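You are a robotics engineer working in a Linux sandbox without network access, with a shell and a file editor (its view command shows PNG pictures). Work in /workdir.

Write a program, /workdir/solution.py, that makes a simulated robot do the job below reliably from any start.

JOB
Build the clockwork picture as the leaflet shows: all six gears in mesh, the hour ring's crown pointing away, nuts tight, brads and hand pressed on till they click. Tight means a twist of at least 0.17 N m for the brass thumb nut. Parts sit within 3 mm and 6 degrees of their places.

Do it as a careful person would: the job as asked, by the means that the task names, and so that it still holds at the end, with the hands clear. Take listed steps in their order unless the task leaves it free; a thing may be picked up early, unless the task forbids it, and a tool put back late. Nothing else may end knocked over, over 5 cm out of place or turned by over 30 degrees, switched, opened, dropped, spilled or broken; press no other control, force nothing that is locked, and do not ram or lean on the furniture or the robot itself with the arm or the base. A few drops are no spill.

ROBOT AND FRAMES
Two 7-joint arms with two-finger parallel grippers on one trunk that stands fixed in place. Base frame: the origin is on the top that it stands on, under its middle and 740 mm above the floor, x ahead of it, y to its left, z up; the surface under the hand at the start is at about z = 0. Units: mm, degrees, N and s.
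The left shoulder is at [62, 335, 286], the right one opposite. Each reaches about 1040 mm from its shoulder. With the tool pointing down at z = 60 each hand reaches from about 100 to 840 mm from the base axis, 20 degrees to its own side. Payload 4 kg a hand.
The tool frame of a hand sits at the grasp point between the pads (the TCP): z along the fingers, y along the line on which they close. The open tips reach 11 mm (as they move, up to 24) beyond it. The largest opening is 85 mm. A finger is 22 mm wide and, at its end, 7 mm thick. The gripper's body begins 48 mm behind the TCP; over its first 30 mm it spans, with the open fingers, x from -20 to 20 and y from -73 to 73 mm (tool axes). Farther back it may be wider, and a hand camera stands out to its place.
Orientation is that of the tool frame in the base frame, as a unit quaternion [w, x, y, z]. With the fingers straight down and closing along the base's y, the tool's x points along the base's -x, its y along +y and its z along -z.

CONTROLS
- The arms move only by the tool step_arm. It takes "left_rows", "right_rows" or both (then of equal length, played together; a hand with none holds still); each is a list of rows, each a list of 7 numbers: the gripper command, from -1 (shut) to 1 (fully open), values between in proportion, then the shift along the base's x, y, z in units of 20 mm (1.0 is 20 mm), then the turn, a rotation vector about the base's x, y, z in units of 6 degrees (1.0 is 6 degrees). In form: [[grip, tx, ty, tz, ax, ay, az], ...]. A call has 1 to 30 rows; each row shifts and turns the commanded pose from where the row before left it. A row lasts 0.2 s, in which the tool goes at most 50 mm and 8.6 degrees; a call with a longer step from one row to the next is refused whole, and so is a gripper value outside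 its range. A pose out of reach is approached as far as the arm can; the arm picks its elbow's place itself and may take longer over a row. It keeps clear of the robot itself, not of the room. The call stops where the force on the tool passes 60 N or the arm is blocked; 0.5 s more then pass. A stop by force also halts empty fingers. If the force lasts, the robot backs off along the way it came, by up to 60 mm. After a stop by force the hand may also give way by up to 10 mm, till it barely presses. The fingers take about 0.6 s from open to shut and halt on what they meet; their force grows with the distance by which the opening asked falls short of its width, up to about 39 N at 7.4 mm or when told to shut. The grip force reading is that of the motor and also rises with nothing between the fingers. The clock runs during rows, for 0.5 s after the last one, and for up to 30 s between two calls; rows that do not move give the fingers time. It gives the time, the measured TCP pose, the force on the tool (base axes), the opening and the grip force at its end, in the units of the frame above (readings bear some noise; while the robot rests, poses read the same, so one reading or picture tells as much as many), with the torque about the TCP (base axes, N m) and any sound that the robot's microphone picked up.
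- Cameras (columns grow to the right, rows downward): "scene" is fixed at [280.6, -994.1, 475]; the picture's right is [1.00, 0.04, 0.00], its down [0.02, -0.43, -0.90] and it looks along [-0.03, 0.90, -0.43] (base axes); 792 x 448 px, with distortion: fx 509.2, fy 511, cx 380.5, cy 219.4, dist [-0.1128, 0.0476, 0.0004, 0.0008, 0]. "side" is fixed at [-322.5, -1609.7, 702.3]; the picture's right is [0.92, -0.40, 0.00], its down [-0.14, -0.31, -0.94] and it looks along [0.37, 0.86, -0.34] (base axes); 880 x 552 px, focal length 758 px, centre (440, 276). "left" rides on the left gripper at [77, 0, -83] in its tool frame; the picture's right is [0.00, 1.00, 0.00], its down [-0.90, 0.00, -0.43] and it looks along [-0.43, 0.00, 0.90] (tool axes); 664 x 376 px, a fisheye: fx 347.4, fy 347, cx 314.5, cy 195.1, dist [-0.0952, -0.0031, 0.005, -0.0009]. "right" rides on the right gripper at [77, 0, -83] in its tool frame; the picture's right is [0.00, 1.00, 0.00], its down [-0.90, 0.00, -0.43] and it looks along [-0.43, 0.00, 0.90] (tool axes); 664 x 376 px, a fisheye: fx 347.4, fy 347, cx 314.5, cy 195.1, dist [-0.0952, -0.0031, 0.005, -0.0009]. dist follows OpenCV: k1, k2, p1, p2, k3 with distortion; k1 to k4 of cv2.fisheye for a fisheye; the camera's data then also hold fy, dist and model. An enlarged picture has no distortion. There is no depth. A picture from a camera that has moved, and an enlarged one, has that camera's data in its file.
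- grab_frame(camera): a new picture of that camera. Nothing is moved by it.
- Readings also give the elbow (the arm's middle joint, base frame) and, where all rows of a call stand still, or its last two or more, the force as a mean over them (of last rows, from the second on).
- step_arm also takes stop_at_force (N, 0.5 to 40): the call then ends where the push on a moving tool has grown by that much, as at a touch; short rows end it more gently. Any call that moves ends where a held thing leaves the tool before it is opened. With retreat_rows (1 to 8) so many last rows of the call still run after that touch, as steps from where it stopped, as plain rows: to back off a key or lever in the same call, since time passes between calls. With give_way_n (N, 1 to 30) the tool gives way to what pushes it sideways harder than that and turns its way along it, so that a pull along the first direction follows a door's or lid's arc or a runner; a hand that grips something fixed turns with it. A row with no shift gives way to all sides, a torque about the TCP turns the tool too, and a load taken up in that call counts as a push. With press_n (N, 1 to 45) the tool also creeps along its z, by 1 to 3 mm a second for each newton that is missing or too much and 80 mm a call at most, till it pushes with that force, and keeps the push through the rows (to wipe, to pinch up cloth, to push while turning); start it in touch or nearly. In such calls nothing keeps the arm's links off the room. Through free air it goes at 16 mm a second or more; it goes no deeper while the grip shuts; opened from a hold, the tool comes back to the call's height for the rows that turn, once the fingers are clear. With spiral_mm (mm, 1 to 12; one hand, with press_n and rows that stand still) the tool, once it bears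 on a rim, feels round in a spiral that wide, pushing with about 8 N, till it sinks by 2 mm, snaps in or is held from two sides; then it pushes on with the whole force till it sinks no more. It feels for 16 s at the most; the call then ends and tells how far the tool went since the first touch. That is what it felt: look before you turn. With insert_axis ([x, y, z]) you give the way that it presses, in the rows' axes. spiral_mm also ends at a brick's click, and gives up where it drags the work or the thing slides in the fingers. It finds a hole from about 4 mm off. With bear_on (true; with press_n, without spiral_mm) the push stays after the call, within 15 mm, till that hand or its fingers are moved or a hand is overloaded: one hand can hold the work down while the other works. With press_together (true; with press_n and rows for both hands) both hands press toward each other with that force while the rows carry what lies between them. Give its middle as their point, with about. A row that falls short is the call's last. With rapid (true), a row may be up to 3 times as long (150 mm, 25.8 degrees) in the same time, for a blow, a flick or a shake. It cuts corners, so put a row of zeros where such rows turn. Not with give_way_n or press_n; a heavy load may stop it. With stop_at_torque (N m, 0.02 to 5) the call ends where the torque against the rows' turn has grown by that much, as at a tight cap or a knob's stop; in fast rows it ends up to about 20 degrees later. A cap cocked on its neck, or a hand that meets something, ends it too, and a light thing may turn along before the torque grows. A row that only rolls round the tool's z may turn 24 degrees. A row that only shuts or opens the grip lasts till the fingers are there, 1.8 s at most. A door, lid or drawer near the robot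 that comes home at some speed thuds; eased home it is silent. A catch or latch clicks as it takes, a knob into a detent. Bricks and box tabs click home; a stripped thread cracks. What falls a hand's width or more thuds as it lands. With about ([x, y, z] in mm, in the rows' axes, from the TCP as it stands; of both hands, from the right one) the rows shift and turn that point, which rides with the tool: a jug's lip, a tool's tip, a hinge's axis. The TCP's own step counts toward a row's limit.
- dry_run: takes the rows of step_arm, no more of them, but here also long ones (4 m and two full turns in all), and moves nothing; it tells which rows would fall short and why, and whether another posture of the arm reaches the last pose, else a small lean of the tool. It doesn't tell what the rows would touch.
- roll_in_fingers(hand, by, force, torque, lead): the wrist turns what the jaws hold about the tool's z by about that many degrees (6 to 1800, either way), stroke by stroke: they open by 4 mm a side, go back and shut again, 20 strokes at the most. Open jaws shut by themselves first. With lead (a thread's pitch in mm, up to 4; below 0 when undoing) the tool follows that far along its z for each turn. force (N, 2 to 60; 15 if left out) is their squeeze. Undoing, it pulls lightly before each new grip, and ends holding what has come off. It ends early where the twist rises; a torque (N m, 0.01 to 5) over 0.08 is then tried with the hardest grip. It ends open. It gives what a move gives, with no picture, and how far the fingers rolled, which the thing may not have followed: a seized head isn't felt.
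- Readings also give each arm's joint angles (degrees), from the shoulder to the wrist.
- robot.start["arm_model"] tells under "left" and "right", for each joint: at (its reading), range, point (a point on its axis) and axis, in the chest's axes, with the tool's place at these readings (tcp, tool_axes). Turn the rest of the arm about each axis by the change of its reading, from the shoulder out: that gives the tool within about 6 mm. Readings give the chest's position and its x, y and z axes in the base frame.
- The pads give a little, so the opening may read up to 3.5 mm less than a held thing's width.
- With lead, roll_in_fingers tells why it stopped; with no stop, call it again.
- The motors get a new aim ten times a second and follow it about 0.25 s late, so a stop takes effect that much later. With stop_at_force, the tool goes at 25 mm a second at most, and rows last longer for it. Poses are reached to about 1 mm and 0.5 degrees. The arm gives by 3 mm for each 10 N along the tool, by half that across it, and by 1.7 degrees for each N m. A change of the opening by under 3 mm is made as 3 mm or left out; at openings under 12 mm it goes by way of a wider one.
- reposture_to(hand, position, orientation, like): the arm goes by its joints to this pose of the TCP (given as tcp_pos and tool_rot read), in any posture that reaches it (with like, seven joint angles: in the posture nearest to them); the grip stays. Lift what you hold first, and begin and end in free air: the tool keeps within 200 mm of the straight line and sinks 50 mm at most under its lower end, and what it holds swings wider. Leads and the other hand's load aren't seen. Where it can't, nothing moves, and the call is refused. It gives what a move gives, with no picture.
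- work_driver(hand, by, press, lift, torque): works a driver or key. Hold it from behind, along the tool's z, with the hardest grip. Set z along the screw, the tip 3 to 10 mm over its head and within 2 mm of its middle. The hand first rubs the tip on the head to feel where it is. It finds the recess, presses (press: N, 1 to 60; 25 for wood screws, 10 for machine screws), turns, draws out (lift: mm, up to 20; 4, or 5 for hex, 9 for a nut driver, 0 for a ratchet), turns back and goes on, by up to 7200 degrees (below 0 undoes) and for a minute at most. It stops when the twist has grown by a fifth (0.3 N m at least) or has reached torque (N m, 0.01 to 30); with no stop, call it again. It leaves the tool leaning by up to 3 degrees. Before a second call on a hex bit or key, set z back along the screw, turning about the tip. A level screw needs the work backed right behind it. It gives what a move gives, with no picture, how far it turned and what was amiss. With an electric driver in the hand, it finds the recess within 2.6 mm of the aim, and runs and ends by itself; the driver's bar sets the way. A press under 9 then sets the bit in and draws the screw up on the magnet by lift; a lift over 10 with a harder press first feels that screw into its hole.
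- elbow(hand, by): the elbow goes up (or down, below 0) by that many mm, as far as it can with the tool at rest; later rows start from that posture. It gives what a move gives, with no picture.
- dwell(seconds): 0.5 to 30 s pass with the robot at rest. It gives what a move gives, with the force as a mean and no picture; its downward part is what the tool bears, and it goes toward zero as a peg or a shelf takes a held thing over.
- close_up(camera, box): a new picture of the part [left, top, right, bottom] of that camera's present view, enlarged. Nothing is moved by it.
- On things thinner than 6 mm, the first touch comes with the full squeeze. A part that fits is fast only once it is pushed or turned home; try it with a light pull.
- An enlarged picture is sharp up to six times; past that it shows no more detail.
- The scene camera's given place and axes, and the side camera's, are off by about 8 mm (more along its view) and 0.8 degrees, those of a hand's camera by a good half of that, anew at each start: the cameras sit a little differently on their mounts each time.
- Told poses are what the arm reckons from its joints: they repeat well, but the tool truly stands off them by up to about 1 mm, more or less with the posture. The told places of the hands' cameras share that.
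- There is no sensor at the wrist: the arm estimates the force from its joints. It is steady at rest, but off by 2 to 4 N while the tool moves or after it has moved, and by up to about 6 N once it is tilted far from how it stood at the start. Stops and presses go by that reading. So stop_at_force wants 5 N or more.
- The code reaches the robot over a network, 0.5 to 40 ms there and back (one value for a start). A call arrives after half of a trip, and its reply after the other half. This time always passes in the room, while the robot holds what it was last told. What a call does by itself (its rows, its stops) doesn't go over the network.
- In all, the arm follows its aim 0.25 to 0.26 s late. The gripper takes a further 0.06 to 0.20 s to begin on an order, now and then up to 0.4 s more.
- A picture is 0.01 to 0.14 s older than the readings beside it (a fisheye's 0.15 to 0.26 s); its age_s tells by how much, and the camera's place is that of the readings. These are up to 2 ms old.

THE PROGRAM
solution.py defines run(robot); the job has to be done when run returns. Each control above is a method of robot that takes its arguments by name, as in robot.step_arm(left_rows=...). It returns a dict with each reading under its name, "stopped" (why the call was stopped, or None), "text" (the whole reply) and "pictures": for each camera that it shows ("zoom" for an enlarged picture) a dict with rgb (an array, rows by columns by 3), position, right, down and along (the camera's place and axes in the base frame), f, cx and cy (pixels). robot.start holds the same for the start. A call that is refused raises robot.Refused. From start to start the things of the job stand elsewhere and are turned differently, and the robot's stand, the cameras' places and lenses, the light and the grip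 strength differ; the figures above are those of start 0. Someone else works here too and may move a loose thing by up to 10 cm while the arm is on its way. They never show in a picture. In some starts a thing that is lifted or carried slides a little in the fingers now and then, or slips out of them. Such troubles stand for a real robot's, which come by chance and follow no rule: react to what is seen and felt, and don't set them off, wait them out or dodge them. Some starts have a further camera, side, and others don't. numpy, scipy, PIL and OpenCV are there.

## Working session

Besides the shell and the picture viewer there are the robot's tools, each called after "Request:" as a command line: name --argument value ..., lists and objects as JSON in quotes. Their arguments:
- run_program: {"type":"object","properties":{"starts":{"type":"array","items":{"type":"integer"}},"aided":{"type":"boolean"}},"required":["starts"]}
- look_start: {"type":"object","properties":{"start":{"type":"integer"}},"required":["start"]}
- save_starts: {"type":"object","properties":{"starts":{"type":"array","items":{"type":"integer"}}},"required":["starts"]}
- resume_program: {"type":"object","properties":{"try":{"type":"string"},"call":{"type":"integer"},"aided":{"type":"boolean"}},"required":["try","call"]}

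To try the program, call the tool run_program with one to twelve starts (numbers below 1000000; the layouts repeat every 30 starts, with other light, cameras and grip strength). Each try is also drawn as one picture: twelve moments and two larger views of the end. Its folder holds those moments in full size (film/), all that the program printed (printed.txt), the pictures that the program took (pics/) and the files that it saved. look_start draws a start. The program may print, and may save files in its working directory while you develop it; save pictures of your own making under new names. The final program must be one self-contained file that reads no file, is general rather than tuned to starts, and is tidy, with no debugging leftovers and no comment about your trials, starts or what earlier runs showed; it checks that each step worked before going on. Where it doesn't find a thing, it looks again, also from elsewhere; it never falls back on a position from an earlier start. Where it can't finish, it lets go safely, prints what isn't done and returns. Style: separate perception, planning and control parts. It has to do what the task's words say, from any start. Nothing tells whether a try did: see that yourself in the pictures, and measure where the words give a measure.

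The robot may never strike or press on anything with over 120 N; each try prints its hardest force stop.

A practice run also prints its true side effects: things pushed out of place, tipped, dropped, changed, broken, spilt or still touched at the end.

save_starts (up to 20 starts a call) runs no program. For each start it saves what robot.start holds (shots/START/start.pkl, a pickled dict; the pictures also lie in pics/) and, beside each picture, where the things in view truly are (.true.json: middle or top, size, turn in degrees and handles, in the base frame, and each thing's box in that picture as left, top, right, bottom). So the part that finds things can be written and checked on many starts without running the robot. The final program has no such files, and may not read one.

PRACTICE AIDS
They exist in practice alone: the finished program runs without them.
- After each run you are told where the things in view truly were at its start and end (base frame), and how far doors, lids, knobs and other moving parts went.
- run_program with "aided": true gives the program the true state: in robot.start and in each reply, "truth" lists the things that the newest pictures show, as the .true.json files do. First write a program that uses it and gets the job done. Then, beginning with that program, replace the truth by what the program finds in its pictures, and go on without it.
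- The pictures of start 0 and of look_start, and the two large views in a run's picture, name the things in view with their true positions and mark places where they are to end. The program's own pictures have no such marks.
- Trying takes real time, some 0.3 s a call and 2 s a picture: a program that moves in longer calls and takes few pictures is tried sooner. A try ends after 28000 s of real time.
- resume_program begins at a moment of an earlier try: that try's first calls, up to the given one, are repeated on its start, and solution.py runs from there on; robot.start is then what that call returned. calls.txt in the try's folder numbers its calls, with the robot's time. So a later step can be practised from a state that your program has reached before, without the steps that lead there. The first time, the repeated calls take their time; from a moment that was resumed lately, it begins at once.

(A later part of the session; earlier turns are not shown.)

```bash
cd /workdir; cat src/a_geometry.py src/b_kit.py src/c_view.py
```

```text
"""Builds the clockwork picture: gears, brads, spacers, hour ring, thumb nuts and hand, in the leaflet's order.

Parts of this file: geometry, the kit, perception, planning, control, the job.
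Lengths are in mm and angles in degrees; a pose is a 4 x 4 matrix.
"""
import contextlib
import copy
import functools
import itertools
import re
from dataclasses import dataclass, field

import cv2
import numpy as np
from numpy.lib.stride_tricks import sliding_window_view
from scipy.optimize import least_squares
from scipy.spatial.transform import Rotation

# ======================================================================== geometry

UP = np.array([0.0, 0.0, 1.0])


def turn(vector):
    """Rotation matrix of a rotation vector."""
    return cv2.Rodrigues(np.radians(np.asarray(vector, float)))[0]


def turn_vector(rotation):
    return Rotation.from_matrix(rotation).as_rotvec(degrees=True)


def pose_of(position, rotation=np.eye(3)):
    pose = np.eye(4)
    pose[:3, :3], pose[:3, 3] = rotation, position
    return pose


def upright(position, yaw=0.0):
    return pose_of(position, turn(UP * yaw))


def moved(pose, shift):
    return pose_of(pose[:3, 3] + shift, pose[:3, :3])


def at_height(pose, height):
    return moved(pose, UP * (height - pose[2, 3]))


def nudged(pose, change):
    """The pose shifted and turned along its own axes by six numbers."""
    return pose @ pose_of(change[:3], turn(change[3:]))


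def apply(pose, points):
    return np.asarray(points, float) @ pose[:3, :3].T + pose[:3, 3]


def inverse(pose):
    return pose_of(-pose[:3, :3].T @ pose[:3, 3], pose[:3, :3].T)


def difference(start, goal):
    """The shift and the turn that lead from one pose to another."""
    return goal[:3, 3] - start[:3, 3], turn_vector(goal[:3, :3] @ start[:3, :3].T)


def gap(start, goal):
    """How far two poses lie apart; a degree counts as a mm."""
    return max(np.linalg.norm(part) for part in difference(start, goal))


def bearing(vector):
    return float(np.degrees(np.arctan2(vector[1], vector[0])))


def heading(angle):
    return np.array([np.cos(np.radians(angle)), np.sin(np.radians(angle)), 0.0])


def yaw_of(pose):
    return bearing(pose[:, 0])


def lean_of(pose):
    return float(np.degrees(np.arccos(np.clip(pose[2, 2], -1, 1))))


def overturned(pose):
    return lean_of(pose) > 25


def aslant(pose):
    """Whether the z axis points neither up nor down."""
    return 10 < lean_of(pose) < 170


def spun(pose, point, angle):
    """The pose turned about the upright line through this point."""
    return upright(point, angle) @ moved(pose, -point)


def wrap(angle, period=360.0):
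    return (angle + period / 2) % period - period / 2


def apart(a, b):
    """Level distance between two points."""
    return float(np.hypot(a[0] - b[0], a[1] - b[1]))


def box_points(xs, ys, zs):
    return np.array(list(itertools.product(xs, ys, zs)), float)


def drum_points(centre, radius, bottom, top):
    return np.array([heading(angle) * radius + [*centre[:2], z] for angle in range(0, 360, 30) for z in (bottom, top)])


# ======================================================================== the kit

RIM, TOP, UNDER = 0.0, 1.0, -1.0  # an edge shows from all sides, or only from above or below


def circle(radius, z, kind=RIM, centre=(0, 0), count=48, span=(0, 360)):
    """Edge samples, one a row: point, outward normal, kind."""
    normals = np.array([heading(a) for a in span[0] + (np.arange(count) + 0.5) * (span[1] - span[0]) / count])
    return np.c_[normals * radius + [*centre, z], normals, np.full(count, kind)]


def outline(corners, z, kind=RIM, spacing=1.6):
    """Edge samples along a line of corners that runs anticlockwise."""
    rows = []
    for a, b in zip(np.array(corners[:-1], float), np.array(corners[1:], float)):
        length = np.linalg.norm(b - a)
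        count = max(1, round(length / spacing))
        normal = np.array([b[1] - a[1], a[0] - b[0]]) / length
        rows += [[*(a + (b - a) * (k + 0.5) / count), z, *normal, 0, kind] for k in range(count)]
    return np.array(rows)


def mirrored(half):
    return [(x, -y) for x, y in half] + [(x, y) for x, y in half[::-1] if y]


def repeated(sector, count):
    """The corners of one sector, repeated all the way round."""
    corners = [(turn(UP * 360 * k / count) @ [x, y, 0])[:2] for k in range(count) for x, y in sector]
    return corners + corners[:1]


@dataclass(eq=False)
class Shape:
    """A kind of part in its own frame, whose origin is the middle of its underside."""
    name: str
    colour: str
    swatch: tuple       # radius and height of a circle that shows its colour
    radius: float
    height: float
    period: float       # the turn after which it looks the same; 0 if it is round
    face: float         # the height of its most telling edges
    edges: np.ndarray
    posts: list         # upright cylinders (x, y, radius, top) that together cover it
    grip_width: float
    grip_height: float  # how far above its underside the fingertips end
    drums: tuple = ()   # solid cylinders (radius, bottom, top) round its axis; the first is its waist
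    dome: tuple = ()    # the profile (radius, height) of its cap
    tumbles: tuple = ()  # the lean, and the roll round its axis, of each way in which it may lie after a fall

    @property
    def waist(self):
        return UP * (np.mean(self.drums[0][1:]) if self.drums else 0)

    @property
    def walls(self):
        """Its round faces, as the two ends of their profiles."""
        return [((r, bottom), (r, top)) for r, bottom, top in self.drums] + list(zip(self.dome, self.dome[1:]))

    def hull(self):
        return np.vstack([self.edges[:, :3], UP * 0, UP * self.height])

    def depth(self, rotation):
        """How far below its waist it reaches when it is turned like this."""
        return -((self.hull - self.waist) @ rotation[2, :3]).min()

    def lying(self, point, rotation):
        """Its pose when it is turned like this and lies on a level surface, its waist over this point of it."""
        return pose_of(point + UP * self.depth(rotation) - rotation @ self.waist, rotation)

    def attitudes(self, fallen):
        """The rotations in which it may be found."""
        return [np.eye(3)] + [turn(UP * yaw) @ turn([0, lean, 0]) @ turn(UP * roll)
                              for lean, roll in (self.tumbles if fallen else ())
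                              for yaw in range(0, 360 if lean < 170 else 1, 60)]


def gear(name, colour, teeth, arbor=False):
    pitch = 1.5 * teeth
    root, hub, height = pitch - 3.75, 22.0 if arbor else 14.0, 28.0 if arbor else 14.0
    spoked = teeth > 10
    edges = [circle(7.3, hub, TOP), circle(8.0, hub - 0.7), circle(2.85, 0, UNDER, count=32)]
    edges += [circle(9.4, 0, UNDER)] * spoked
    edges.append(circle(3.1, height, TOP, count=24) if arbor else circle(2.85, hub, TOP, count=32))
    for z, kind, widths, rim in ((5.9, TOP, (1.92, 1.4, 0.62), 1.7), (0.1, UNDER, (2.2, 1.87, 0.83), 2.45)):
        tooth = mirrored(list(zip((root - 0.05, pitch, pitch + 2.42), widths)))
        edges += [outline(repeated(tooth, teeth), z, kind, spacing=2.2)] + [circle(root - rim, z, kind)] * spoked
    return Shape(name, colour, swatch=(5.8, hub), radius=pitch + 2.5, height=height, period=360 / teeth, face=5.9,
                 edges=np.vstack(edges), posts=[(0, 0, pitch + 2.5, 6.0), (0, 0, 8.0, height)], grip_width=16.0,
                 grip_height=7.5, drums=((pitch + 2.2, 0, 6), (8.0, 6, hub - 0.7), (4.0, hub, height - 0.5)),
                 tumbles=((20, 0), (40, 0), (180, 0), (142, 0) if arbor else (90, 180 / teeth)))


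def hour_ring():
    """The crown lies on the x axis."""
    edges = [circle(radius, 5.0, count=30, span=(start + 14, start + 166))
             for radius in (44.85, 42.25) for start in (0, 180)]
    edges += [circle(radius, 5.0, count=56) for radius in (29.0, 31.7)]
    edges += [circle(3.8, 5.0, centre=(x, 0), count=20) for x in (-53, 53)]
    edges += [circle(9.8, 5.0, centre=(-53, 0), count=26, span=(60, 300))]
    edges += [circle(9.8, 5.0, centre=(53, 0), count=7, span=span) for span in ((50, 120), (240, 310))]
    edges += [outline(mirrored([(61.0, 6.7), (73.7, 11.0), (69.2, 4.7), (75.8, 0)]), 5.0, spacing=1.2)]
    posts = [(0, 0, 45.0, 5.0), (-53, 0, 10.0, 5.0), (53, 0, 10.0, 5.0), (66, 0, 13.0, 5.0)]
    return Shape("hour ring", "ivory", swatch=(43.5, 5.0), radius=76.0, height=5.0, period=360, face=5.0,
                 edges=np.vstack(edges), posts=posts, grip_width=19.6, grip_height=0.7,
                 tumbles=tuple((16, roll) for roll in range(0, 360, 60)))


def enamel_brad():
    rosette = repeated([(8.25, 0), (7.53, 2.02)], 12)
    edges = [outline(rosette, 8.4, spacing=1.0), circle(8.0, 0), circle(1.3, 10.7, TOP, count=12),
             circle(2.7, 0, UNDER, count=40)]
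    return Shape("enamel brad", "red", swatch=(4.0, 9.5), radius=8.3, height=11.0, period=30, face=8.2,
                 edges=np.vstack(edges), posts=[(0, 0, 8.3, 11.0)], grip_width=16.0, grip_height=2.0,
                 drums=((8.0, 0, 8.2),), dome=((8.0, 8.5), (5.3, 10.4), (0, 11.1)), tumbles=((90, 0), (180, 0)))


def spacer():
    edges = [circle(7.5, 14.0), circle(7.5, 0), circle(3.45, 14.0, TOP, count=40), circle(3.45, 0, UNDER, count=40)]
    return Shape("copper spacer", "copper", swatch=(5.5, 14.0), radius=7.5, height=14.0, period=0, face=14.0,
                 edges=np.vstack(edges), posts=[(0, 0, 7.5, 14.0)], grip_width=15.0, grip_height=3.5,
                 drums=((7.5, 0, 14),), tumbles=((90, 0),))


def thumb_nut():
    knurl = repeated([(12.82, 0), (12.1, 1.59)], 24)
    edges = [outline(knurl, 12.95), outline(knurl, 4.4), circle(7.3, 0), circle(3.34, 14.0, TOP),
             circle(3.34, 0, UNDER)]
    return Shape("brass thumb nut", "brass", swatch=(7.0, 14.0), radius=12.8, height=14.0, period=15, face=13.0,
                 edges=np.vstack(edges), posts=[(0, 0, 12.8, 14.0)], grip_width=25.0, grip_height=3.5,
                 drums=((12.5, 4.4, 12.95), (7.3, 0, 4.4)), tumbles=((90, 0), (180, 0), (39, 0)))


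def clock_hand():
    """The pointer lies on the x axis."""
    pointer = mirrored([(8.5, 1.6), (22.7, 1.25), (25.5, 5.0), (37.5, 0)])
    edges = [circle(8.0, 9.0), circle(8.0, 0, count=32), outline(pointer, 2.0, TOP, spacing=1.2),
             outline(pointer, 0, UNDER, spacing=1.2)]
    return Shape("clock hand", "black", swatch=(4.0, 10.5), radius=38.0, height=11.0, period=360, face=9.0,
                 edges=np.vstack(edges), posts=[(0, 0, 8.0, 11.0), (16, 0, 8.0, 2.0), (30, 0, 8.0, 2.0)],
                 grip_width=16.0, grip_height=2.5, drums=((8.0, 2, 9), (8.0, 0, 2.4)),
                 tumbles=((90, 83), (90, -83), (90, 180), (180, 0), (166, 0), (30, 180)))


GEARS = [gear("largest brass gear", "brass", 20, arbor=True), gear("large pewter gear", "pewter", 18),
         gear("smallest copper gear", "copper", 10), gear("medium brass gear", "brass", 14),
         gear("small pewter gear", "pewter", 12), gear("broad copper gear", "copper", 16)]
BRAD, SPACER, RING, NUT, HAND = enamel_brad(), spacer(), hour_ring(), thumb_nut(), clock_hand()
KIT = {**{shape: 1 for shape in GEARS}, BRAD: 5, SPACER: 2, RING: 1, NUT: 2, HAND: 1}
LUG = 53.0  # from the ring's middle to its holes
BAND, BAND_WIDTH = 35.9, 18.0  # the radius and the width of its band, as flat pads meet it
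BATTEN_TOP = 9.0  # the ring comes on two battens
BATTENS = box_points((-24, 24), range(-40, 41, 8), (0,))

# Colours as log ratios to the table's: red to green, blue to green, and green itself.
COLOURS = {"brass": (0.12, -0.45, 0.0), "pewter": (-0.05, 0.12, 0.25), "copper": (0.36, -0.24, -0.25),
           "red": (0.8, 0.1, -0.7), "ivory": (-0.03, 0.06, 0.35), "black": (-0.05, 0.16, -1.0)}
COLOUR_SPREAD = (0.17, 0.12, 0.42)

# The board's frame lies in the middle of its face: x away from the robot, y to the left.
BOARD_TOP = 18.0
BOARD_HALF = np.array([80.0, 130.0])
# Half sizes and tops of the board and of the cleats round it.
BOARD_BLOCKS = [(*BOARD_HALF + 1, BOARD_TOP), (91.0, 61.0, 10.0), (41.0, 141.0, 10.0)]
PINS = [(0.0, 72.0), (12.04, 15.37), (-23.1, -9.24), (-32.65, -44.88), (5.3, -57.21), (31.71, -91.02)]
STUDS = [(53.0, 72.0), (-53.0, 72.0)]
RIVETS = box_points((-72, 72), [y for y in range(-120, 121, 20) if y not in (60, 80)], (0,))
# The cleats hold the board square to the table, and the table stands along a wall, whichever way the robot is turned.
WALL = 440.0  # the wall is at least so far from the board's middle
OUTSKIRTS = box_points((-200, 200), (-400, 400), (-BOARD_TOP,))  # towards the table's corners


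@dataclass(eq=False)
class Place:
    """Where a part belongs on the board."""
    shape: Shape
    point: tuple
    seat: float   # the height of its underside when it is home
    mouth: float  # the height of the top of what it goes onto
    rest: float = 2.0   # how far above its seat it may stop when it is slipped on
    fast: bool = False  # whether it ends fixed to the board


STEPS = ([Place(shape, pin, 20.0, 39.0 if shape is GEARS[0] else 41.0) for shape, pin in zip(GEARS, PINS)]
         + [Place(BRAD, pin, 34.5, 41.0, rest=4.0, fast=True) for pin in PINS[1:]]
         + [Place(SPACER, stud, 18.0, 50.0) for stud in STUDS]
         + [Place(RING, PINS[0], 32.0, 50.0)]
         + [Place(NUT, stud, 37.0, 50.0, rest=9.0, fast=True) for stud in STUDS]
         + [Place(HAND, PINS[0], 42.0, 48.0, rest=4.0, fast=True)])
GEAR_THICKNESS = 6.0
THREAD_PITCH = 1.0
NUT_TIGHT = 0.17  # N m
NUT_TORQUE, NUT_PROOF = 0.3, 0.22  # to tighten and to test with: well above that, as the wrist's reading scatters

# The leaflet's frame lies under the middle of its lower edge. Its teal patches are counted from its top left corner.
LEAFLET_WIDTH, LEAFLET_LENGTH, LEAFLET_LEAN, EASEL_DEPTH = 408.0, 295.0, 32.0, 200.0
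LEAFLET_FOOT = 6.0  # how far before that edge its face would meet the table
LEAFLET_PATCHES = [(14, 80, 63, 103), (95, 399, 60, 115), (9, 145, 148, 199), (170, 237, 150, 185),
                   (248, 315, 150, 185), (326, 393, 150, 185), (14, 80, 235, 270), (95, 165, 240, 283),
                   (172, 272, 218, 272), (286, 393, 216, 280)]

# ======================================================================== perception


class View:
    """A picture from a hand's camera, and where that camera was."""

    def __init__(self, picture, mount):
        axes = np.array([picture["right"], picture["down"], picture["along"]], float).T
        self.told = pose_of(picture["position"], Rotation.from_matrix(axes).as_matrix())
        self.pose = self.told @ mount
        self.focal = np.array([picture["f"], picture.get("fy", picture["f"])], float)
        self.centre = np.array([picture["cx"], picture["cy"]], float) - 0.5
        self.fisheye = picture["dist"] if picture.get("model") == "fisheye" else None
        self.rgb = np.asarray(picture["rgb"])
        lit = cv2.blur(self.rgb.max(axis=2), (3, 3)) > 6
        self.usable = cv2.erode(lit.astype(np.uint8), np.ones((5, 5), np.uint8), borderValue=0)
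< truncated lines 339-369 >
... values if pixels.ndim == 3 else values[0]

    def sees(self, pixels):
        return self.sample(self.usable, pixels) > 0

    def plane(self, pose, half, step):
        """Pixels of a grid in the pose's xy plane, x along its columns and y along its rows."""
        xs, ys = (np.arange(-round(h / step), round(h / step) + 1) * step for h in np.broadcast_to(half, 2))
        grid = np.stack([*np.meshgrid(xs, ys), np.zeros((len(ys), len(xs)))], axis=-1)
        return self.project(apply(pose, grid))

    def without(self, bodies):
        """The picture, less what these convex bodies cover; each is given by its corners."""
        other = copy.copy(self)
        other.usable = self.usable.copy()
        shares = np.linspace(0, 1, 5)[:, None, None, None]
        for corners in bodies:
            points = (corners[None, :, None] * shares + corners[None, None] * (1 - shares)).reshape(-1, 3)
            points = points[(points - self.eye) @ self.pose[:3, 2] > 5]
            if len(points) > 2:
                pixels = np.clip(self.project(points), -9999, 9999).round().astype(np.int32)
                cv2.fillConvexPoly(other.usable, cv2.convexHull(pixels), 0)
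        return other


def tip_reach(opening):
    """How far the fingertips stand beyond the TCP."""
    return float(np.interp(opening, [0, 16, 30, 50, 70, 85], [24.0, 24.4, 23.7, 21.1, 16.2, 11.0]))


def finger_bodies(opening):
    """Convex bodies in the tool frame that cover the fingers and the palm."""
    tip, gap = tip_reach(opening), opening / 2 - 0.4
    bodies = [box_points((-22, 22), (-42, 42), (-50, -90)), box_points((-12, 12), (-12, 12), (-30, -60))]
    for side in (-1, 1):
        pad = box_points((-11.6, 11.6), (side * gap, side * (gap + 8.6)), (tip + 0.5, tip - 39))
        back = box_points((-8, 8), (side * gap, side * (gap + 16)), (tip - 5, tip - 39))
        links = np.vstack([box_points((-16, 16), (side * (gap + 3), side * (gap + 33)), (tip - 38,)),
                           box_points((-21, 21), (side * 4, side * 74), (-62,))])
        bodies += [pad, back, links]
    return bodies


def silhouette(shape, eye):
    """Points and tangents of the lines along which the sight from this eye grazes the shape's round faces."""
    rows, off = [], np.hypot(*eye[:2])
    for ((r0, z0), (r1, z1)), side in itertools.product(shape.walls, (-1, 1)) if off > 1.3 * abs(eye[2]) else ():
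        graze = (r0 + (r1 - r0) / (z1 - z0) * (eye[2] - z0)) / off
        if abs(graze) < 0.9:
            outwards = heading(bearing(eye) + side * np.degrees(np.arccos(graze)))
            foot, line = outwards * r0 + UP * z0, outwards * (r1 - r0) + UP * (z1 - z0)
            length = np.linalg.norm(line)
            rows += [[*(foot + line * way / length), *line / length] for way in np.arange(0.8, length - 0.5, 0.7)]
    return np.array(rows).reshape(-1, 6)


def visible_edges(shape, pose, view):
    """Points and tangents, in the shape's frame, of those of its edges that it does not itself hide."""
    eye = apply(inverse(pose), view.eye)
    sights = eye - shape.edges[:, :3]
    edges = shape.edges[shape.edges[:, 6] * sights[:, 2] > -0.1 * np.linalg.norm(sights, axis=1)]
    points, tangents = np.hsplit(np.r_[np.c_[edges[:, :3], np.cross(UP, edges[:, 3:6])], silhouette(shape, eye)], 2)
    rays = (eye - points) / np.linalg.norm(eye - points, axis=1, keepdims=True)
    way = points + rays * np.geomspace(1, 32, 12)[:, None, None]
    off, height = np.hypot(way[..., 0], way[..., 1]), way[..., 2]
    shown = np.ones(len(points), bool)
    for radius, bottom, top in shape.drums:
        shown &= ~((off < radius - 0.5) & (height > bottom + 0.2) & (height < top - 0.2)).any(axis=0)
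    return points[shown], tangents[shown]


def edge_field(view, pose, half, step):
    """The picture's edges on a plane, as vectors of twice their angle and of length up to 1, and what is in view."""
    pixels = view.plane(pose, half, step)
    blur = max(0.5 * step * view.scale(pose[:3, 3]), 0.6)
    flat = cv2.GaussianBlur(view.sample(cv2.GaussianBlur(view.tone, (0, 0), blur), pixels), (0, 0), 0.7)
    gx, gy = cv2.Sobel(flat, cv2.CV_32F, 1, 0) / 8, cv2.Sobel(flat, cv2.CV_32F, 0, 1) / 8
    xx, yy, xy = (gx * gx).sum(axis=2), (gy * gy).sum(axis=2), (gx * gy).sum(axis=2)
    seen = cv2.erode(view.sees(pixels).astype(np.uint8), np.ones((3, 3), np.uint8))
    return np.array([(xx - yy) / (xx + yy + 9), 2 * xy / (xx + yy + 9), np.ones_like(xx)], np.float32) * seen


def match(view, shape, guess, reach, spin):
    """Slides and spins the shape on the level to where its edges suit the picture best."""
    step = float(np.clip(shape.radius / 45, 0.35, 0.7))
    centre = apply(guess, shape.waist if overturned(guess) else UP * shape.face)
    eye = view.eye - centre
    size = int((shape.radius + 18 + reach) / step) + 6
    picture = edge_field(view, pose_of(centre), size * step, step)

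    def posed(angle, middle):
        return moved(spun(guess, centre, angle), [*middle * step, 0])

    def flatten(pose, points):
        points = apply(pose, points) - centre
        return eye[:2] + (points[:, :2] - eye[:2]) * (eye[2] / (eye[2] - points[:, 2:]))

    def slide(angle, middle, span):
        pose = posed(angle, middle)
        points, tangents = visible_edges(shape, pose, view)
        flat = flatten(pose, points)
        along = flatten(pose, points + 0.1 * tangents) - flat
        doubled = 2 * np.arctan2(along[:, 0], -along[:, 1])
        cells = np.clip(np.round(flat / step).astype(int) + size - span, 0, 2 * (size - span))
        windows = sliding_window_view(picture, (2 * span + 1,) * 2, axis=(1, 2))[:, cells[:, 1], cells[:, 0]]
        scores = sum(np.tensordot(wave(doubled).astype(np.float32), part, 1)
                     for wave, part in zip((np.cos, np.sin), windows))
        _, score, _, cell = cv2.minMaxLoc(scores / np.maximum(windows[2].sum(axis=0), 0.4 * len(points)))
        return score, angle, middle + np.array(cell) - span

    spin = spin if aslant(guess) else min(spin, shape.period / 2)
    pace = np.degrees(1.5 * step / shape.radius)
    angles = np.linspace(-spin, spin, 1 + 2 * int(spin / pace + 0.5)) if spin > pace else [0.0]
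    few = angles[::1 + len(angles) // (16 if aslant(guess) else 7)]
    middle = max((slide(angle, np.zeros(2), int(reach / step)) for angle in few), key=lambda one: one[0])[2]
    return posed(*max((slide(angle, middle, 4) for angle in angles), key=lambda one: one[0])[1:])


def find_edges(view, shape, pose, reach):
    """For each visible sample the likeliest edge across it: points, pixels, normals, and which samples are in view."""
    own, tangents = visible_edges(shape, pose, view)
    pixels = view.project(apply(pose, own))
    along = view.project(apply(pose, own + 0.05 * tangents)) - pixels
    normals = along[:, ::-1] * [1, -1] / (np.linalg.norm(along, axis=1, keepdims=True) + 1e-12)
    scale = view.scale(pose[:3, 3])
    blur, width = max(0.7, 0.07 * scale), max(reach * scale, 1.5)
    offsets = np.linspace(-width, width, 25)
    lines = pixels[:, None] + offsets[None, :, None] * normals[:, None]
    smooth = cv2.GaussianBlur(view.tone, (0, 0), blur)
    lead = normals[:, None] * blur
    strength = np.linalg.norm(view.sample(smooth, lines + lead) - view.sample(smooth, lines - lead), axis=2)
    before, here, after = strength[:, :-2], strength[:, 1:-1], strength[:, 2:]
    merit = here * (here >= before) * (here > after) * (1 - 0.7 * (offsets[1:-1] / width) ** 2)
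    peak = (np.arange(len(own)), merit.argmax(axis=1))
    fine = 0.5 * (before[peak] - after[peak]) / np.minimum(before[peak] - 2 * here[peak] + after[peak], -1e-6)
    found = pixels + normals * (offsets[1:-1][peak[1]] + fine * (offsets[1] - offsets[0]))[:, None]
    seen = view.sees(lines[:, ::12]).all(axis=1)
    good = seen & (merit[peak] > 2.5)
    return own[good], found[good], normals[good], seen


@dataclass
class Fit:
    pose: np.ndarray
    support: int = 0      # how many samples lie on an edge
    quality: float = 0.0  # their share of the samples in view
    extent: float = 0.0   # their share of the samples that face the camera
    variety: float = 0.0  # from 0 if their edges all run one way to 1 if they run all ways alike

    @property
    def good(self):
        return self.quality > 0.6 and self.extent > 0.3


def refine(view, shape, start, prior, slack, pivot=None, coarse=()):
    """Fits all six freedoms to the edges; slack tells how far each may lie from the prior, in the pivot's frame."""
    def posed(change):
        return nudged(pivot, change) @ inverse(pivot) @ prior

    def misses(change):
        return ((view.project(apply(posed(change), points)) - pixels) * normals).sum(axis=1) / scale

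    pivot = prior if pivot is None else pivot
    change = np.ravel(difference(np.eye(4), inverse(pivot) @ start @ inverse(prior) @ pivot))
    scale = view.scale(start[:3, 3])
    noise, stiffness = max(0.12, 0.35 / scale), 1 / np.square(slack)
    for reach in (*coarse, 1.0, 0.6, 0.35, 0.3):
        points, pixels, normals, seen = find_edges(view, shape, posed(change), reach)
        if len(points) < 8:
            return Fit(start)
        for _ in range(4):
            miss = misses(change)
            slopes = np.stack([(misses(change + 0.01 * unit) - miss) / 0.01 for unit in np.eye(6)], axis=1)
            weights = 1 / (1 + (miss / max(noise, reach / 3)) ** 2) / (3 * noise) ** 2
            change = change - np.linalg.solve(slopes.T @ (slopes * weights[:, None]) + np.diag(stiffness),
                                              slopes.T @ (weights * miss) + stiffness * change)
    normals = normals[np.abs(misses(change)) < 1.7 * noise]
    support = len(normals)
    variety = 2 * np.linalg.eigvalsh(normals.T @ normals)[0] / max(support, 1)
    return Fit(posed(change), support, support / seen.sum(), support / len(seen), variety)


def measure_resting(view, shape, guess, reach, spin):
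    """Fits a part that lies as the guess does, or else one that leans on something."""
    rolls = (0, 1 / 3, 2 / 3) if aslant(guess) and 0 < shape.period < 360 else (0,)
    found = match(view, shape, guess, reach, spin)
    starts = [nudged(found, [0, 0, 0, 0, 0, roll * shape.period]) for roll in rolls]

    def best(slack, coarse=()):
        fits = [refine(view, shape, one, one, slack, pose_of(apply(one, shape.waist)), coarse) for one in starts]
        return max(fits, key=lambda fit: fit.extent)

    lying = best((2, 2, 0.2, 0.2, 0.2, 5) if lean_of(guess) < 1 else (2, 2, 0.4, 4, 4, 8))
    leaning = lying if lying.quality > 0.72 else best((3, 3, 3, 10, 10, 10), (2.5, 2, 1.5) * (shape.radius > 15))
    return leaning if leaning.extent > lying.extent + 0.08 else lying


def measure_held(view, shape, guess, pinch, slack):
    """Fits a part in the fingers, allowing more than the slack if it has slid or swung."""
    fit = refine(view, shape, match(view, shape, guess, 8, 15), guess, slack, pinch)
    if fit.quality > 0.68 and np.linalg.norm(difference(guess, fit.pose)[0]) < 1.6:
        return fit
    for sunk, swing in itertools.product((0, 2.5, 5), (0, -4, 4) if shape is RING else (0,)):
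        slid = moved(nudged(pinch, [0, 0, 0, 0, swing, 0]) @ inverse(pinch) @ guess, -UP * sunk)
        other = refine(view, shape, match(view, shape, slid, 8, 15), slid, (6, 1, 4, 1, 6, 8), pinch)
        fit = max(fit, other, key=lambda one: one.extent)
    return fit


def measure_on_pin(view, shape, seat, travel):
    """Fits a part that sits in this seat or hangs up to travel above it."""
    best = Fit(seat)
    for height in np.arange(0, travel + 3, 5.0):
        guess = moved(seat, UP * height)
        fit = refine(view, shape, match(view, shape, guess, 5, 25), guess, (0.6, 0.6, 4, 2, 2, 30))
        if fit.extent > best.extent and fit.pose[2, 3] > seat[2, 3] - 4:
            best = fit
        if best.quality > 0.7 and best.good and abs(best.pose[2, 3] - guess[2, 3]) < 2.5:
            break
    return best


def colour_miss(rgb, table, colour):
    """How far these colours lie from a part's, going by the table's; 1 is the usual scatter."""
    red, green, blue = np.moveaxis(np.log((rgb + 4.0) / (table + 4.0)), -1, 0)
    return np.linalg.norm((np.stack([red - green, blue - green, green], -1) - COLOURS[colour]) / COLOUR_SPREAD, axis=-1)


def colour_of(view, shape, pose):
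    """The colour that shows where a part in this pose would show its own."""
    swatch = apply(pose, circle(5.5, 0)[:, :3] if overturned(pose) else circle(*shape.swatch)[:, :3])
    if overturned(pose) and aslant(pose):
        swatch = circle(3.5, 0)[:, :3] + apply(pose, shape.waist)
    return np.median(view.sample(view.rgb, view.project(swatch)), axis=0)


def has_colour(view, shape, pose):
    """Whether the part differs from the table round it as its kind should."""
    table = view.project(circle(shape.posts[0][2] + 12, 0, centre=apply(pose, shape.waist)[:2])[:, :3])
    table = table[view.sees(table)]
    if len(table) < 8:
        return False
    around = np.median(view.sample(view.rgb, table), axis=0)
    return colour_miss(colour_of(view, shape, pose), around, shape.colour) < (3 if overturned(pose) else 2)


def locate(view, shape, points, reach, fallen, table=None):
    """The best fit of this kind of part near any of these points, or None; given the table's colour, its own counts."""
    fits = [measure_resting(view, shape, shape.lying(point, attitude), reach, 32 if aslant(attitude) else 180)
            for point in points for attitude in shape.attitudes(fallen)]
    fits = [fit for fit in fits if fit.variety > 0.25
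            and (table is None or colour_miss(colour_of(view, shape, fit.pose), table, shape.colour) < 3.5)]
    best = max(fits, key=lambda fit: fit.quality * fit.extent, default=Fit(None))
    trace("      fits", shape.name, [(round(lean_of(fit.pose)), round(bearing(fit.pose[:, 2])), round(float(fit.pose[2,3])), round(float(fit.quality), 2), round(float(fit.extent), 2)) for fit in sorted(fits, key=lambda fit: -fit.quality * fit.extent)[:4]]) if fallen else None
    return best if best.extent > 0.5 and best.quality > (0.7 if overturned(best.pose) else 0.6) else None


def identify(view, middle, radius, lost):
    """The kind and pose of the part in this spot of the table, or None; the lost kind may lie any way up."""
    best = (0.0, None)
    for shape in KIT:
        if (0.4 if shape is lost else 0.55) * shape.radius - 2 < radius < 1.4 * shape.radius + 14:
            points = [np.r_[middle[:2], height] for height in ((BATTEN_TOP, 0.0) if shape is RING else (0.0,))]
            reach = 8 + 0.45 * shape.radius + 0.6 * max(radius - shape.radius, 0)
            fit = locate(view, shape, points, reach, shape is lost)
            if fit and fit.quality * fit.support > best[0] and has_colour(view, shape, fit.pose):
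                best = (fit.quality * fit.support, (shape, fit.pose))
    return best[1]
```

```bash
cd /workdir; cat src/d_scene.py src/e_reach.py
```

```text
def tealness(view, blur):
    red, green, _ = cv2.split(cv2.GaussianBlur(view.rgb.astype(np.float32), (0, 0), blur))
    return (green - red) / (green + red + 10)


def teal_share(view, full):
    """From 0 for what is as teal as the table to 1 for what is more so by full."""
    teal = tealness(view, 1.0)
    return np.clip((teal - np.median(teal[view.usable > 0]) - 0.03) / full, 0, 1).astype(np.float32)


def peaks_of(image, least):
    """Column and row of each of its peaks, the highest first."""
    cells = np.argwhere((image > least) & (image == cv2.dilate(image, np.ones((13, 13), np.uint8))))
    return [cell[::-1] for cell in sorted(cells, key=lambda cell: -image[tuple(cell)])]


def rough_board(views):
    """The board's pose to within a centimetre, from its teal face; None if it is not in view."""
    step, margin, best = 4.0, 4, (0.55, None)
    inside = np.ones((2 * int(BOARD_HALF[1] / step) + 1, 2 * int(BOARD_HALF[0] / step) + 1), np.float32)
    pattern = np.pad(inside, margin, constant_values=-1) / inside.size
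    shares = [teal_share(view, 0.2) for view in views]
    for yaw in range(-65, 66, 2):
        frame = upright([350, 0, BOARD_TOP], yaw)
        total, count = 0, 1e-3
        for view, share in zip(views, shares):
            pixels = view.plane(frame, (440, 520), step)
            total, count = total + view.sample(share, pixels) * view.sees(pixels), count + view.sees(pixels)
        scores = cv2.matchTemplate((total / count).astype(np.float32), pattern, cv2.TM_CCORR)
        _, score, _, cell = cv2.minMaxLoc(scores)
        if score > best[0]:
            best = (score, frame @ upright([*(np.array(cell) - (np.array(scores.shape[::-1]) - 1) / 2) * step, 0]))
    return best[1]


def find_dots(view, board, margin):
    """Small copper dots on the board's face, as points in the board's frame."""
    step = 0.35
    pixels = view.plane(board, BOARD_HALF + margin, step)
    flat = cv2.GaussianBlur(-view.sample(tealness(view, 0.6), pixels), (0, 0), 0.5 / step)
    ring = cv2.circle(np.zeros((21, 21), np.uint8), (10, 10), 9, 1)
    lift = (flat - cv2.dilate(flat, ring)) * cv2.erode(view.sees(pixels).astype(np.uint8), ring)
    peaks = (lift > 0.05) & (flat == cv2.dilate(flat, np.ones((9, 9), np.uint8)))
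    dots = []
    for row, column in np.argwhere(peaks[8:-8, 8:-8]) + 8:
        patch = flat[row - 8:row + 9, column - 8:column + 9]
        moments = cv2.moments(np.clip(patch - flat[row, column] + 0.7 * lift[row, column], 0, 0.35 * lift[row, column]))
        cell = np.array([column, row]) - 8 + np.array([moments["m10"], moments["m01"]]) / moments["m00"]
        dots.append([*(cell - (np.array(flat.shape[::-1]) - 1) / 2) * step, 0])
    return np.array(dots).reshape(-1, 3)


def find_rivets(view, board, rough=False):
    """The rivets that show, as their points in the board's frame and their pixels."""
    reach = 30 if rough else 6
    dots = find_dots(view, board, reach)
    best = (0, [], [])
    for size, yaw in itertools.product(np.arange(0.93, 1.07, 0.01), range(-5, 6)) if rough else [(1, 0)]:
        offsets = (dots[None] - apply(upright(np.zeros(3), yaw), RIVETS * size)[:, None]).reshape(-1, 3)
        pairs = np.flatnonzero(np.linalg.norm(offsets, axis=1) < reach)
        votes = np.clip(1 - (np.linalg.norm(offsets[pairs, None] - offsets[pairs], axis=2) / 2.5) ** 2, 0, 1)
        if len(pairs) and votes.sum(axis=1).max() > best[0]:
            best = (votes.sum(axis=1).max(), *np.divmod(pairs[votes[votes.sum(axis=1).argmax()] > 0], len(dots)))
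    return RIVETS[best[1]], view.project(apply(board, dots[best[2]]))


def rivet_misses(view, board, points, pixels):
    """How far the seen rivets lie from those of this board pose, in tenths of a mm."""
    return 10 * (view.project(apply(board, points)) - pixels).ravel() / view.scale(board[:3, 3])


def fit_board(view, board):
    """The board's pose as this picture shows it, near the given one; None if too few rivets show."""
    points, pixels = find_rivets(view, board)
    if len(points) < 3:
        return None
    slack = np.array([1.5, 1.5, 0.4, 0.12, 0.12, 0.5])
    fit = least_squares(lambda change: np.r_[rivet_misses(view, nudged(board, change), points, pixels), change / slack],
                        np.zeros(6), loss="soft_l1", f_scale=2.0)
    return nudged(board, fit.x)


def calibrate(sightings, board):
    """The camera's true seat on the hand and the board's pose, from rivets seen from several sides."""
    def board_at(values):
        return nudged(board, [*values[6:8], 0, 0, 0, values[8]])

    def misses(values):
        seats = values[:6] + values[9:].reshape(-1, 6) * [0.3, 0.3, 0.3, 0.06, 0.06, 0.06]
        seen = [rivet_misses(view.at(nudged(view.told, seat)), board_at(values), points, pixels)
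                for (view, points, pixels), seat in zip(sightings, seats)]
        return np.concatenate(seen + [values[9:], values[:6] / [8, 8, 8, 0.6, 0.6, 0.6]])

    values = least_squares(misses, np.zeros(9 + 6 * len(sightings))).x
    fit = least_squares(misses, values, loss="soft_l1", f_scale=2.0)
    return nudged(np.eye(4), fit.x[:6]), board_at(fit.x), float(np.sqrt(np.mean(np.minimum(fit.fun ** 2, 100)))) / 10


def covered_spots(view, board):
    """Points of the board's face that something hides, the most hidden first."""
    step = 2.0
    pixels = view.plane(board, BOARD_HALF - 4, step)
    covered = (view.sample(teal_share(view, 0.2), pixels) < 0.08) & view.sees(pixels)
    share = cv2.GaussianBlur(covered.astype(np.float32), (0, 0), 4, borderType=cv2.BORDER_CONSTANT)
    trace("    covered", [(((cell - (np.array(share.shape[::-1]) - 1) / 2) * step).tolist(), round(float(share[cell[1], cell[0]]), 2)) for cell in peaks_of(share, 0.15)[:5]])
    return [apply(board, [*(cell - (np.array(share.shape[::-1]) - 1) / 2) * step, 0]) for cell in peaks_of(share, 0.3)]


def find_leaflet(views, board):
    """The pose of the leaflet behind the board, from the teal patches printed on it; None if it is not in view."""
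    step = 6.0
    pattern = np.full((int(LEAFLET_LENGTH / step), int(LEAFLET_WIDTH / step) + 1), -1, np.float32)
    for left, right, top, bottom in np.round(np.array(LEAFLET_PATCHES) / step).astype(int):
        pattern[top:bottom, left:right] = 1
    slope = np.array([np.sin(np.radians(LEAFLET_LEAN)), 0, np.cos(np.radians(LEAFLET_LEAN))])
    axes = np.c_[[0, -1, 0], -slope, np.cross([0, 1, 0], slope)]
    face = pose_of(slope * LEAFLET_LENGTH / 2 - [LEAFLET_FOOT, 0, 0], axes)
    shares = [teal_share(view, 0.06) for view in views]

    def slide(distance, yaw):
        frame, scores = board @ upright(heading(yaw) * distance - UP * BOARD_TOP, yaw), 0
        for view, share in zip(views, shares):
            pixels = view.plane(frame @ face, (780, LEAFLET_LENGTH / 2), step)[:len(pattern)]
            scores += cv2.matchTemplate(view.sample(share, pixels) * view.sees(pixels), pattern, cv2.TM_CCORR)[0]
        side = ((len(scores) - 1) / 2 - scores.argmax()) * step
        return float(scores.max()) / (pattern > 0).sum(), distance, yaw, frame @ upright([0, side, 0])

    rough = sorted((slide(distance, yaw) for distance in range(48, 400, 16) for yaw in range(-40, 41, 5)),
                   key=lambda found: -found[0])
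    best = max((slide(distance + further, yaw + more) for _, distance, yaw, _ in rough[:3]
                for further in range(-12, 13, 3) for more in range(-4, 5)), key=lambda found: found[0])
    trace("leaflet", best[0])
    return best[3] if best[0] > 0.7 else None


def easel_corners(leaflet):
    """Corners of a body that covers the leaflet and its easel, with a margin except at its foot."""
    back, top = (LEAFLET_LENGTH + 6) * heading(90 - LEAFLET_LEAN)[:2]
    sides = (-LEAFLET_WIDTH / 2 - 6, LEAFLET_WIDTH / 2 + 6)
    return apply(leaflet, np.vstack([box_points((-1, EASEL_DEPTH + 6), sides, (0,)),
                                     box_points((back - 12, back + 6), sides, (top,))]))


class Chart:
    """A picture as a map of the table."""

    STEP = 2.0

    def __init__(self, view, board):
        self.frame = at_height(board, 5)
        pixels = view.plane(self.frame, (480, 800), self.STEP)
        sharpness = np.minimum(*(np.linalg.norm(np.gradient(pixels, axis=axis), axis=2) for axis in (0, 1))) / self.STEP
        self.eye, self.rgb = view.eye, view.sample(view.rgb, pixels)
        self.seen = view.sees(pixels) & (sharpness > 0.33)
        core = self.rgb[100:-100, 110:-110][self.seen[100:-100, 110:-110]]
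        self.table = np.median(core, axis=0) if len(core) > 500 else None  # the colour of the bare table

    def point(self, cell):
        return apply(self.frame, [*(np.array(cell) - (np.array(self.seen.shape[::-1]) - 1) / 2) * self.STEP, 0])

    def blobs(self):
        """Things that stand free on the table, as middle and radius, the nearest first."""
        flat = np.where(self.seen[..., None], self.rgb, self.table).astype(np.uint8)
        colour = cv2.GaussianBlur(np.log(flat.astype(np.float32) + 8), (0, 0), 0.8)
        contrast = colour - np.log(cv2.medianBlur(flat, 61).astype(np.float32) + 8)
        odd = ((np.abs(contrast).max(axis=2) > 0.25) | (np.ptp(contrast, axis=2) > 0.14)) & self.seen
        odd = cv2.morphologyEx(odd.astype(np.uint8), cv2.MORPH_CLOSE, np.ones((3, 3), np.uint8))
        bare = (np.ptp(colour - np.log(self.table + 8), axis=2) < 0.12) & (odd == 0)
        blobs = []
        for contour in cv2.findContours(odd, cv2.RETR_EXTERNAL, cv2.CHAIN_APPROX_NONE)[0]:
            cell, radius = cv2.minEnclosingCircle(contour)
            area = cv2.contourArea(cv2.convexHull(contour))
            if area * self.STEP ** 2 < 90 or radius * self.STEP > 95 or area < 0.55 * radius ** 2:
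                continue
            around = cv2.circle(np.zeros_like(odd), np.round(cell).astype(int), int(radius) + 5, 1, 3) * self.seen > 0
            if bare[around].sum() > 0.65 * around.sum():
                blobs.append((self.point(cell), radius * self.STEP))
        return sorted(blobs, key=lambda blob: apart(blob[0], self.eye))

    def spots(self, colour, table):
        """Points that have a part's colour, whatever lies round them, the likeliest first."""
        like = np.exp(-colour_miss(self.rgb, table, colour) ** 2 / 4) * self.seen
        like = cv2.GaussianBlur(like.astype(np.float32), (0, 0), 2.2)
        trace("    spots", [(self.point(cell)[:2].round().tolist(), round(float(like[cell[1], cell[0]]), 2)) for cell in peaks_of(like, 0.2)[:4]])
        return [self.point(cell) for cell in peaks_of(like, 0.2)]

# ======================================================================== planning

UPPER_ARM, FOREARM = 421.0, 314.0
WRIST = 310.0                # from the TCP back to the wrist's centre
STRETCH = (247.0, 712.0)     # how near to and how far from its shoulder the wrist gets
TWIST_LIMIT = 152.0          # how far the last joint may turn from its middle
BEND = (10.0, 110.0)         # how little and how much the wrist may bend
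SWING = (-115.0, 135.0)      # how far the arm may swing towards the trunk and outwards
BEHIND = 130.0               # how far behind its shoulder the wrist may get on the trunk's side
FULL_OPENING = 85.0
DOWN = np.diag([-1.0, 1.0, -1.0])


def tool_axes(yaw, tilt=0.0):
    """Fingers down, the camera looking towards yaw, the wrist leaning by tilt to the camera's side."""
    return turn(UP * yaw) @ DOWN @ turn([0, -tilt, 0])


def least_distance(height):
    """Nearer to the shoulder than this, a wrist so high tips the upper arm backwards, and the elbow may fall aside."""
    return max(np.sqrt(max(FOREARM ** 2 - (UPPER_ARM - height) ** 2, 0)) + 12, 170.0)


class Reach:
    """One arm with its elbow up. A stance is the wrist's bearing, distance and height, the twist and the tilt."""

    def __init__(self, start, side):
        points = start["arm_model"][side]["point"]
        self.shoulder = np.array(start["chest position"]) + [points[0][0], points[0][1], points[1][2]]
        self.sign = 1.0 if side == "left" else -1.0

    def stance(self, pose):
        wrist = apply(pose, [0, 0, -WRIST]) - self.shoulder
        yaw = bearing(pose[:, 1]) - 90
        tilt = np.degrees(np.arctan2(pose[:3, 2] @ heading(yaw), -pose[2, 2]))
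        return np.array([bearing(wrist), np.hypot(*wrist[:2]), wrist[2], wrap(yaw - bearing(wrist) - 180), tilt])

    def pose(self, stance):
        angle, distance, height, twist, tilt = stance
        axes = tool_axes(angle + 180 + twist, tilt)
        return pose_of(self.shoulder + heading(angle) * distance + UP * height + axes[:, 2] * WRIST, axes)

    def aloft(self, outwards, distance, height, twist=0.0):
        """An upright pose, its bearing and twist counted towards the arm's own side."""
        return self.pose([self.sign * outwards, distance, height + WRIST - self.shoulder[2], self.sign * twist, 0])

    def above(self, point, twist, height):
        """An upright pose at this height from which the camera looks at the point."""
        yaw = bearing(point - self.shoulder) + 180 + self.sign * twist
        position = point + heading(yaw) * (55 - 0.25 * height) + UP * (height - point[2])
        stance = self.stance(pose_of(position, tool_axes(yaw)))
        farthest = np.sqrt((STRETCH[1] - 10) ** 2 - stance[2] ** 2)
        stance[1] = np.clip(stance[1], max(least_distance(stance[2]) + 5, 255), farthest)
        stance[3] = np.clip(stance[3], 5 - TWIST_LIMIT, TWIST_LIMIT - 5)
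        return self.pose(stance)

    def margin(self, pose):
        """How far the pose lies within reach, and the wrist from its stops; a degree counts as a mm."""
        angle, distance, height, _, _ = self.stance(pose)
        stretch = np.hypot(distance, height)
        droop = (np.arccos(np.clip((stretch ** 2 + FOREARM ** 2 - UPPER_ARM ** 2) / (2 * stretch * FOREARM), -1, 1))
                 - np.arctan2(height, distance))
        forearm = heading(angle) * np.cos(droop) - UP * np.sin(droop)
        hinge = np.cross(forearm, pose[:3, 2])
        bend = np.degrees(np.arccos(np.clip(forearm @ pose[:3, 2], -1, 1)))
        roll = bearing([hinge @ heading(angle + 90), hinge @ np.cross(forearm, heading(angle + 90))])
        twist = bearing([-hinge @ pose[:3, 1], hinge @ pose[:3, 0]])
        return min(stretch - STRETCH[0], STRETCH[1] - stretch, distance - least_distance(height),
                   TWIST_LIMIT - abs(twist), 135 - abs(roll), 3 * (bend - BEND[0]), 3 * (BEND[1] - bend),
                   self.sign * angle - SWING[0], SWING[1] - self.sign * angle,
                   BEHIND + distance * heading(min(self.sign * angle, 0))[0])

    def joints(self, pose):
        """Roughly the joint angles of this pose."""
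        angle, _, _, twist, _ = self.stance(pose)
        return [-self.sign * angle, 15.0, 0.0, 95.0, 0.0, 70.0, -self.sign * twist]

    def sweep(self, start, goal):
        """Poses that swing round the shoulder from start to goal."""
        first, last = self.stance(start), self.stance(goal)
        count = 1 + int(max(np.abs(last - first) * [0.5, 0.04, 0.04, 0.2, 0.3]))
        return [self.pose(first + (last - first) * k / count) for k in range(1, count)] + [goal]
```

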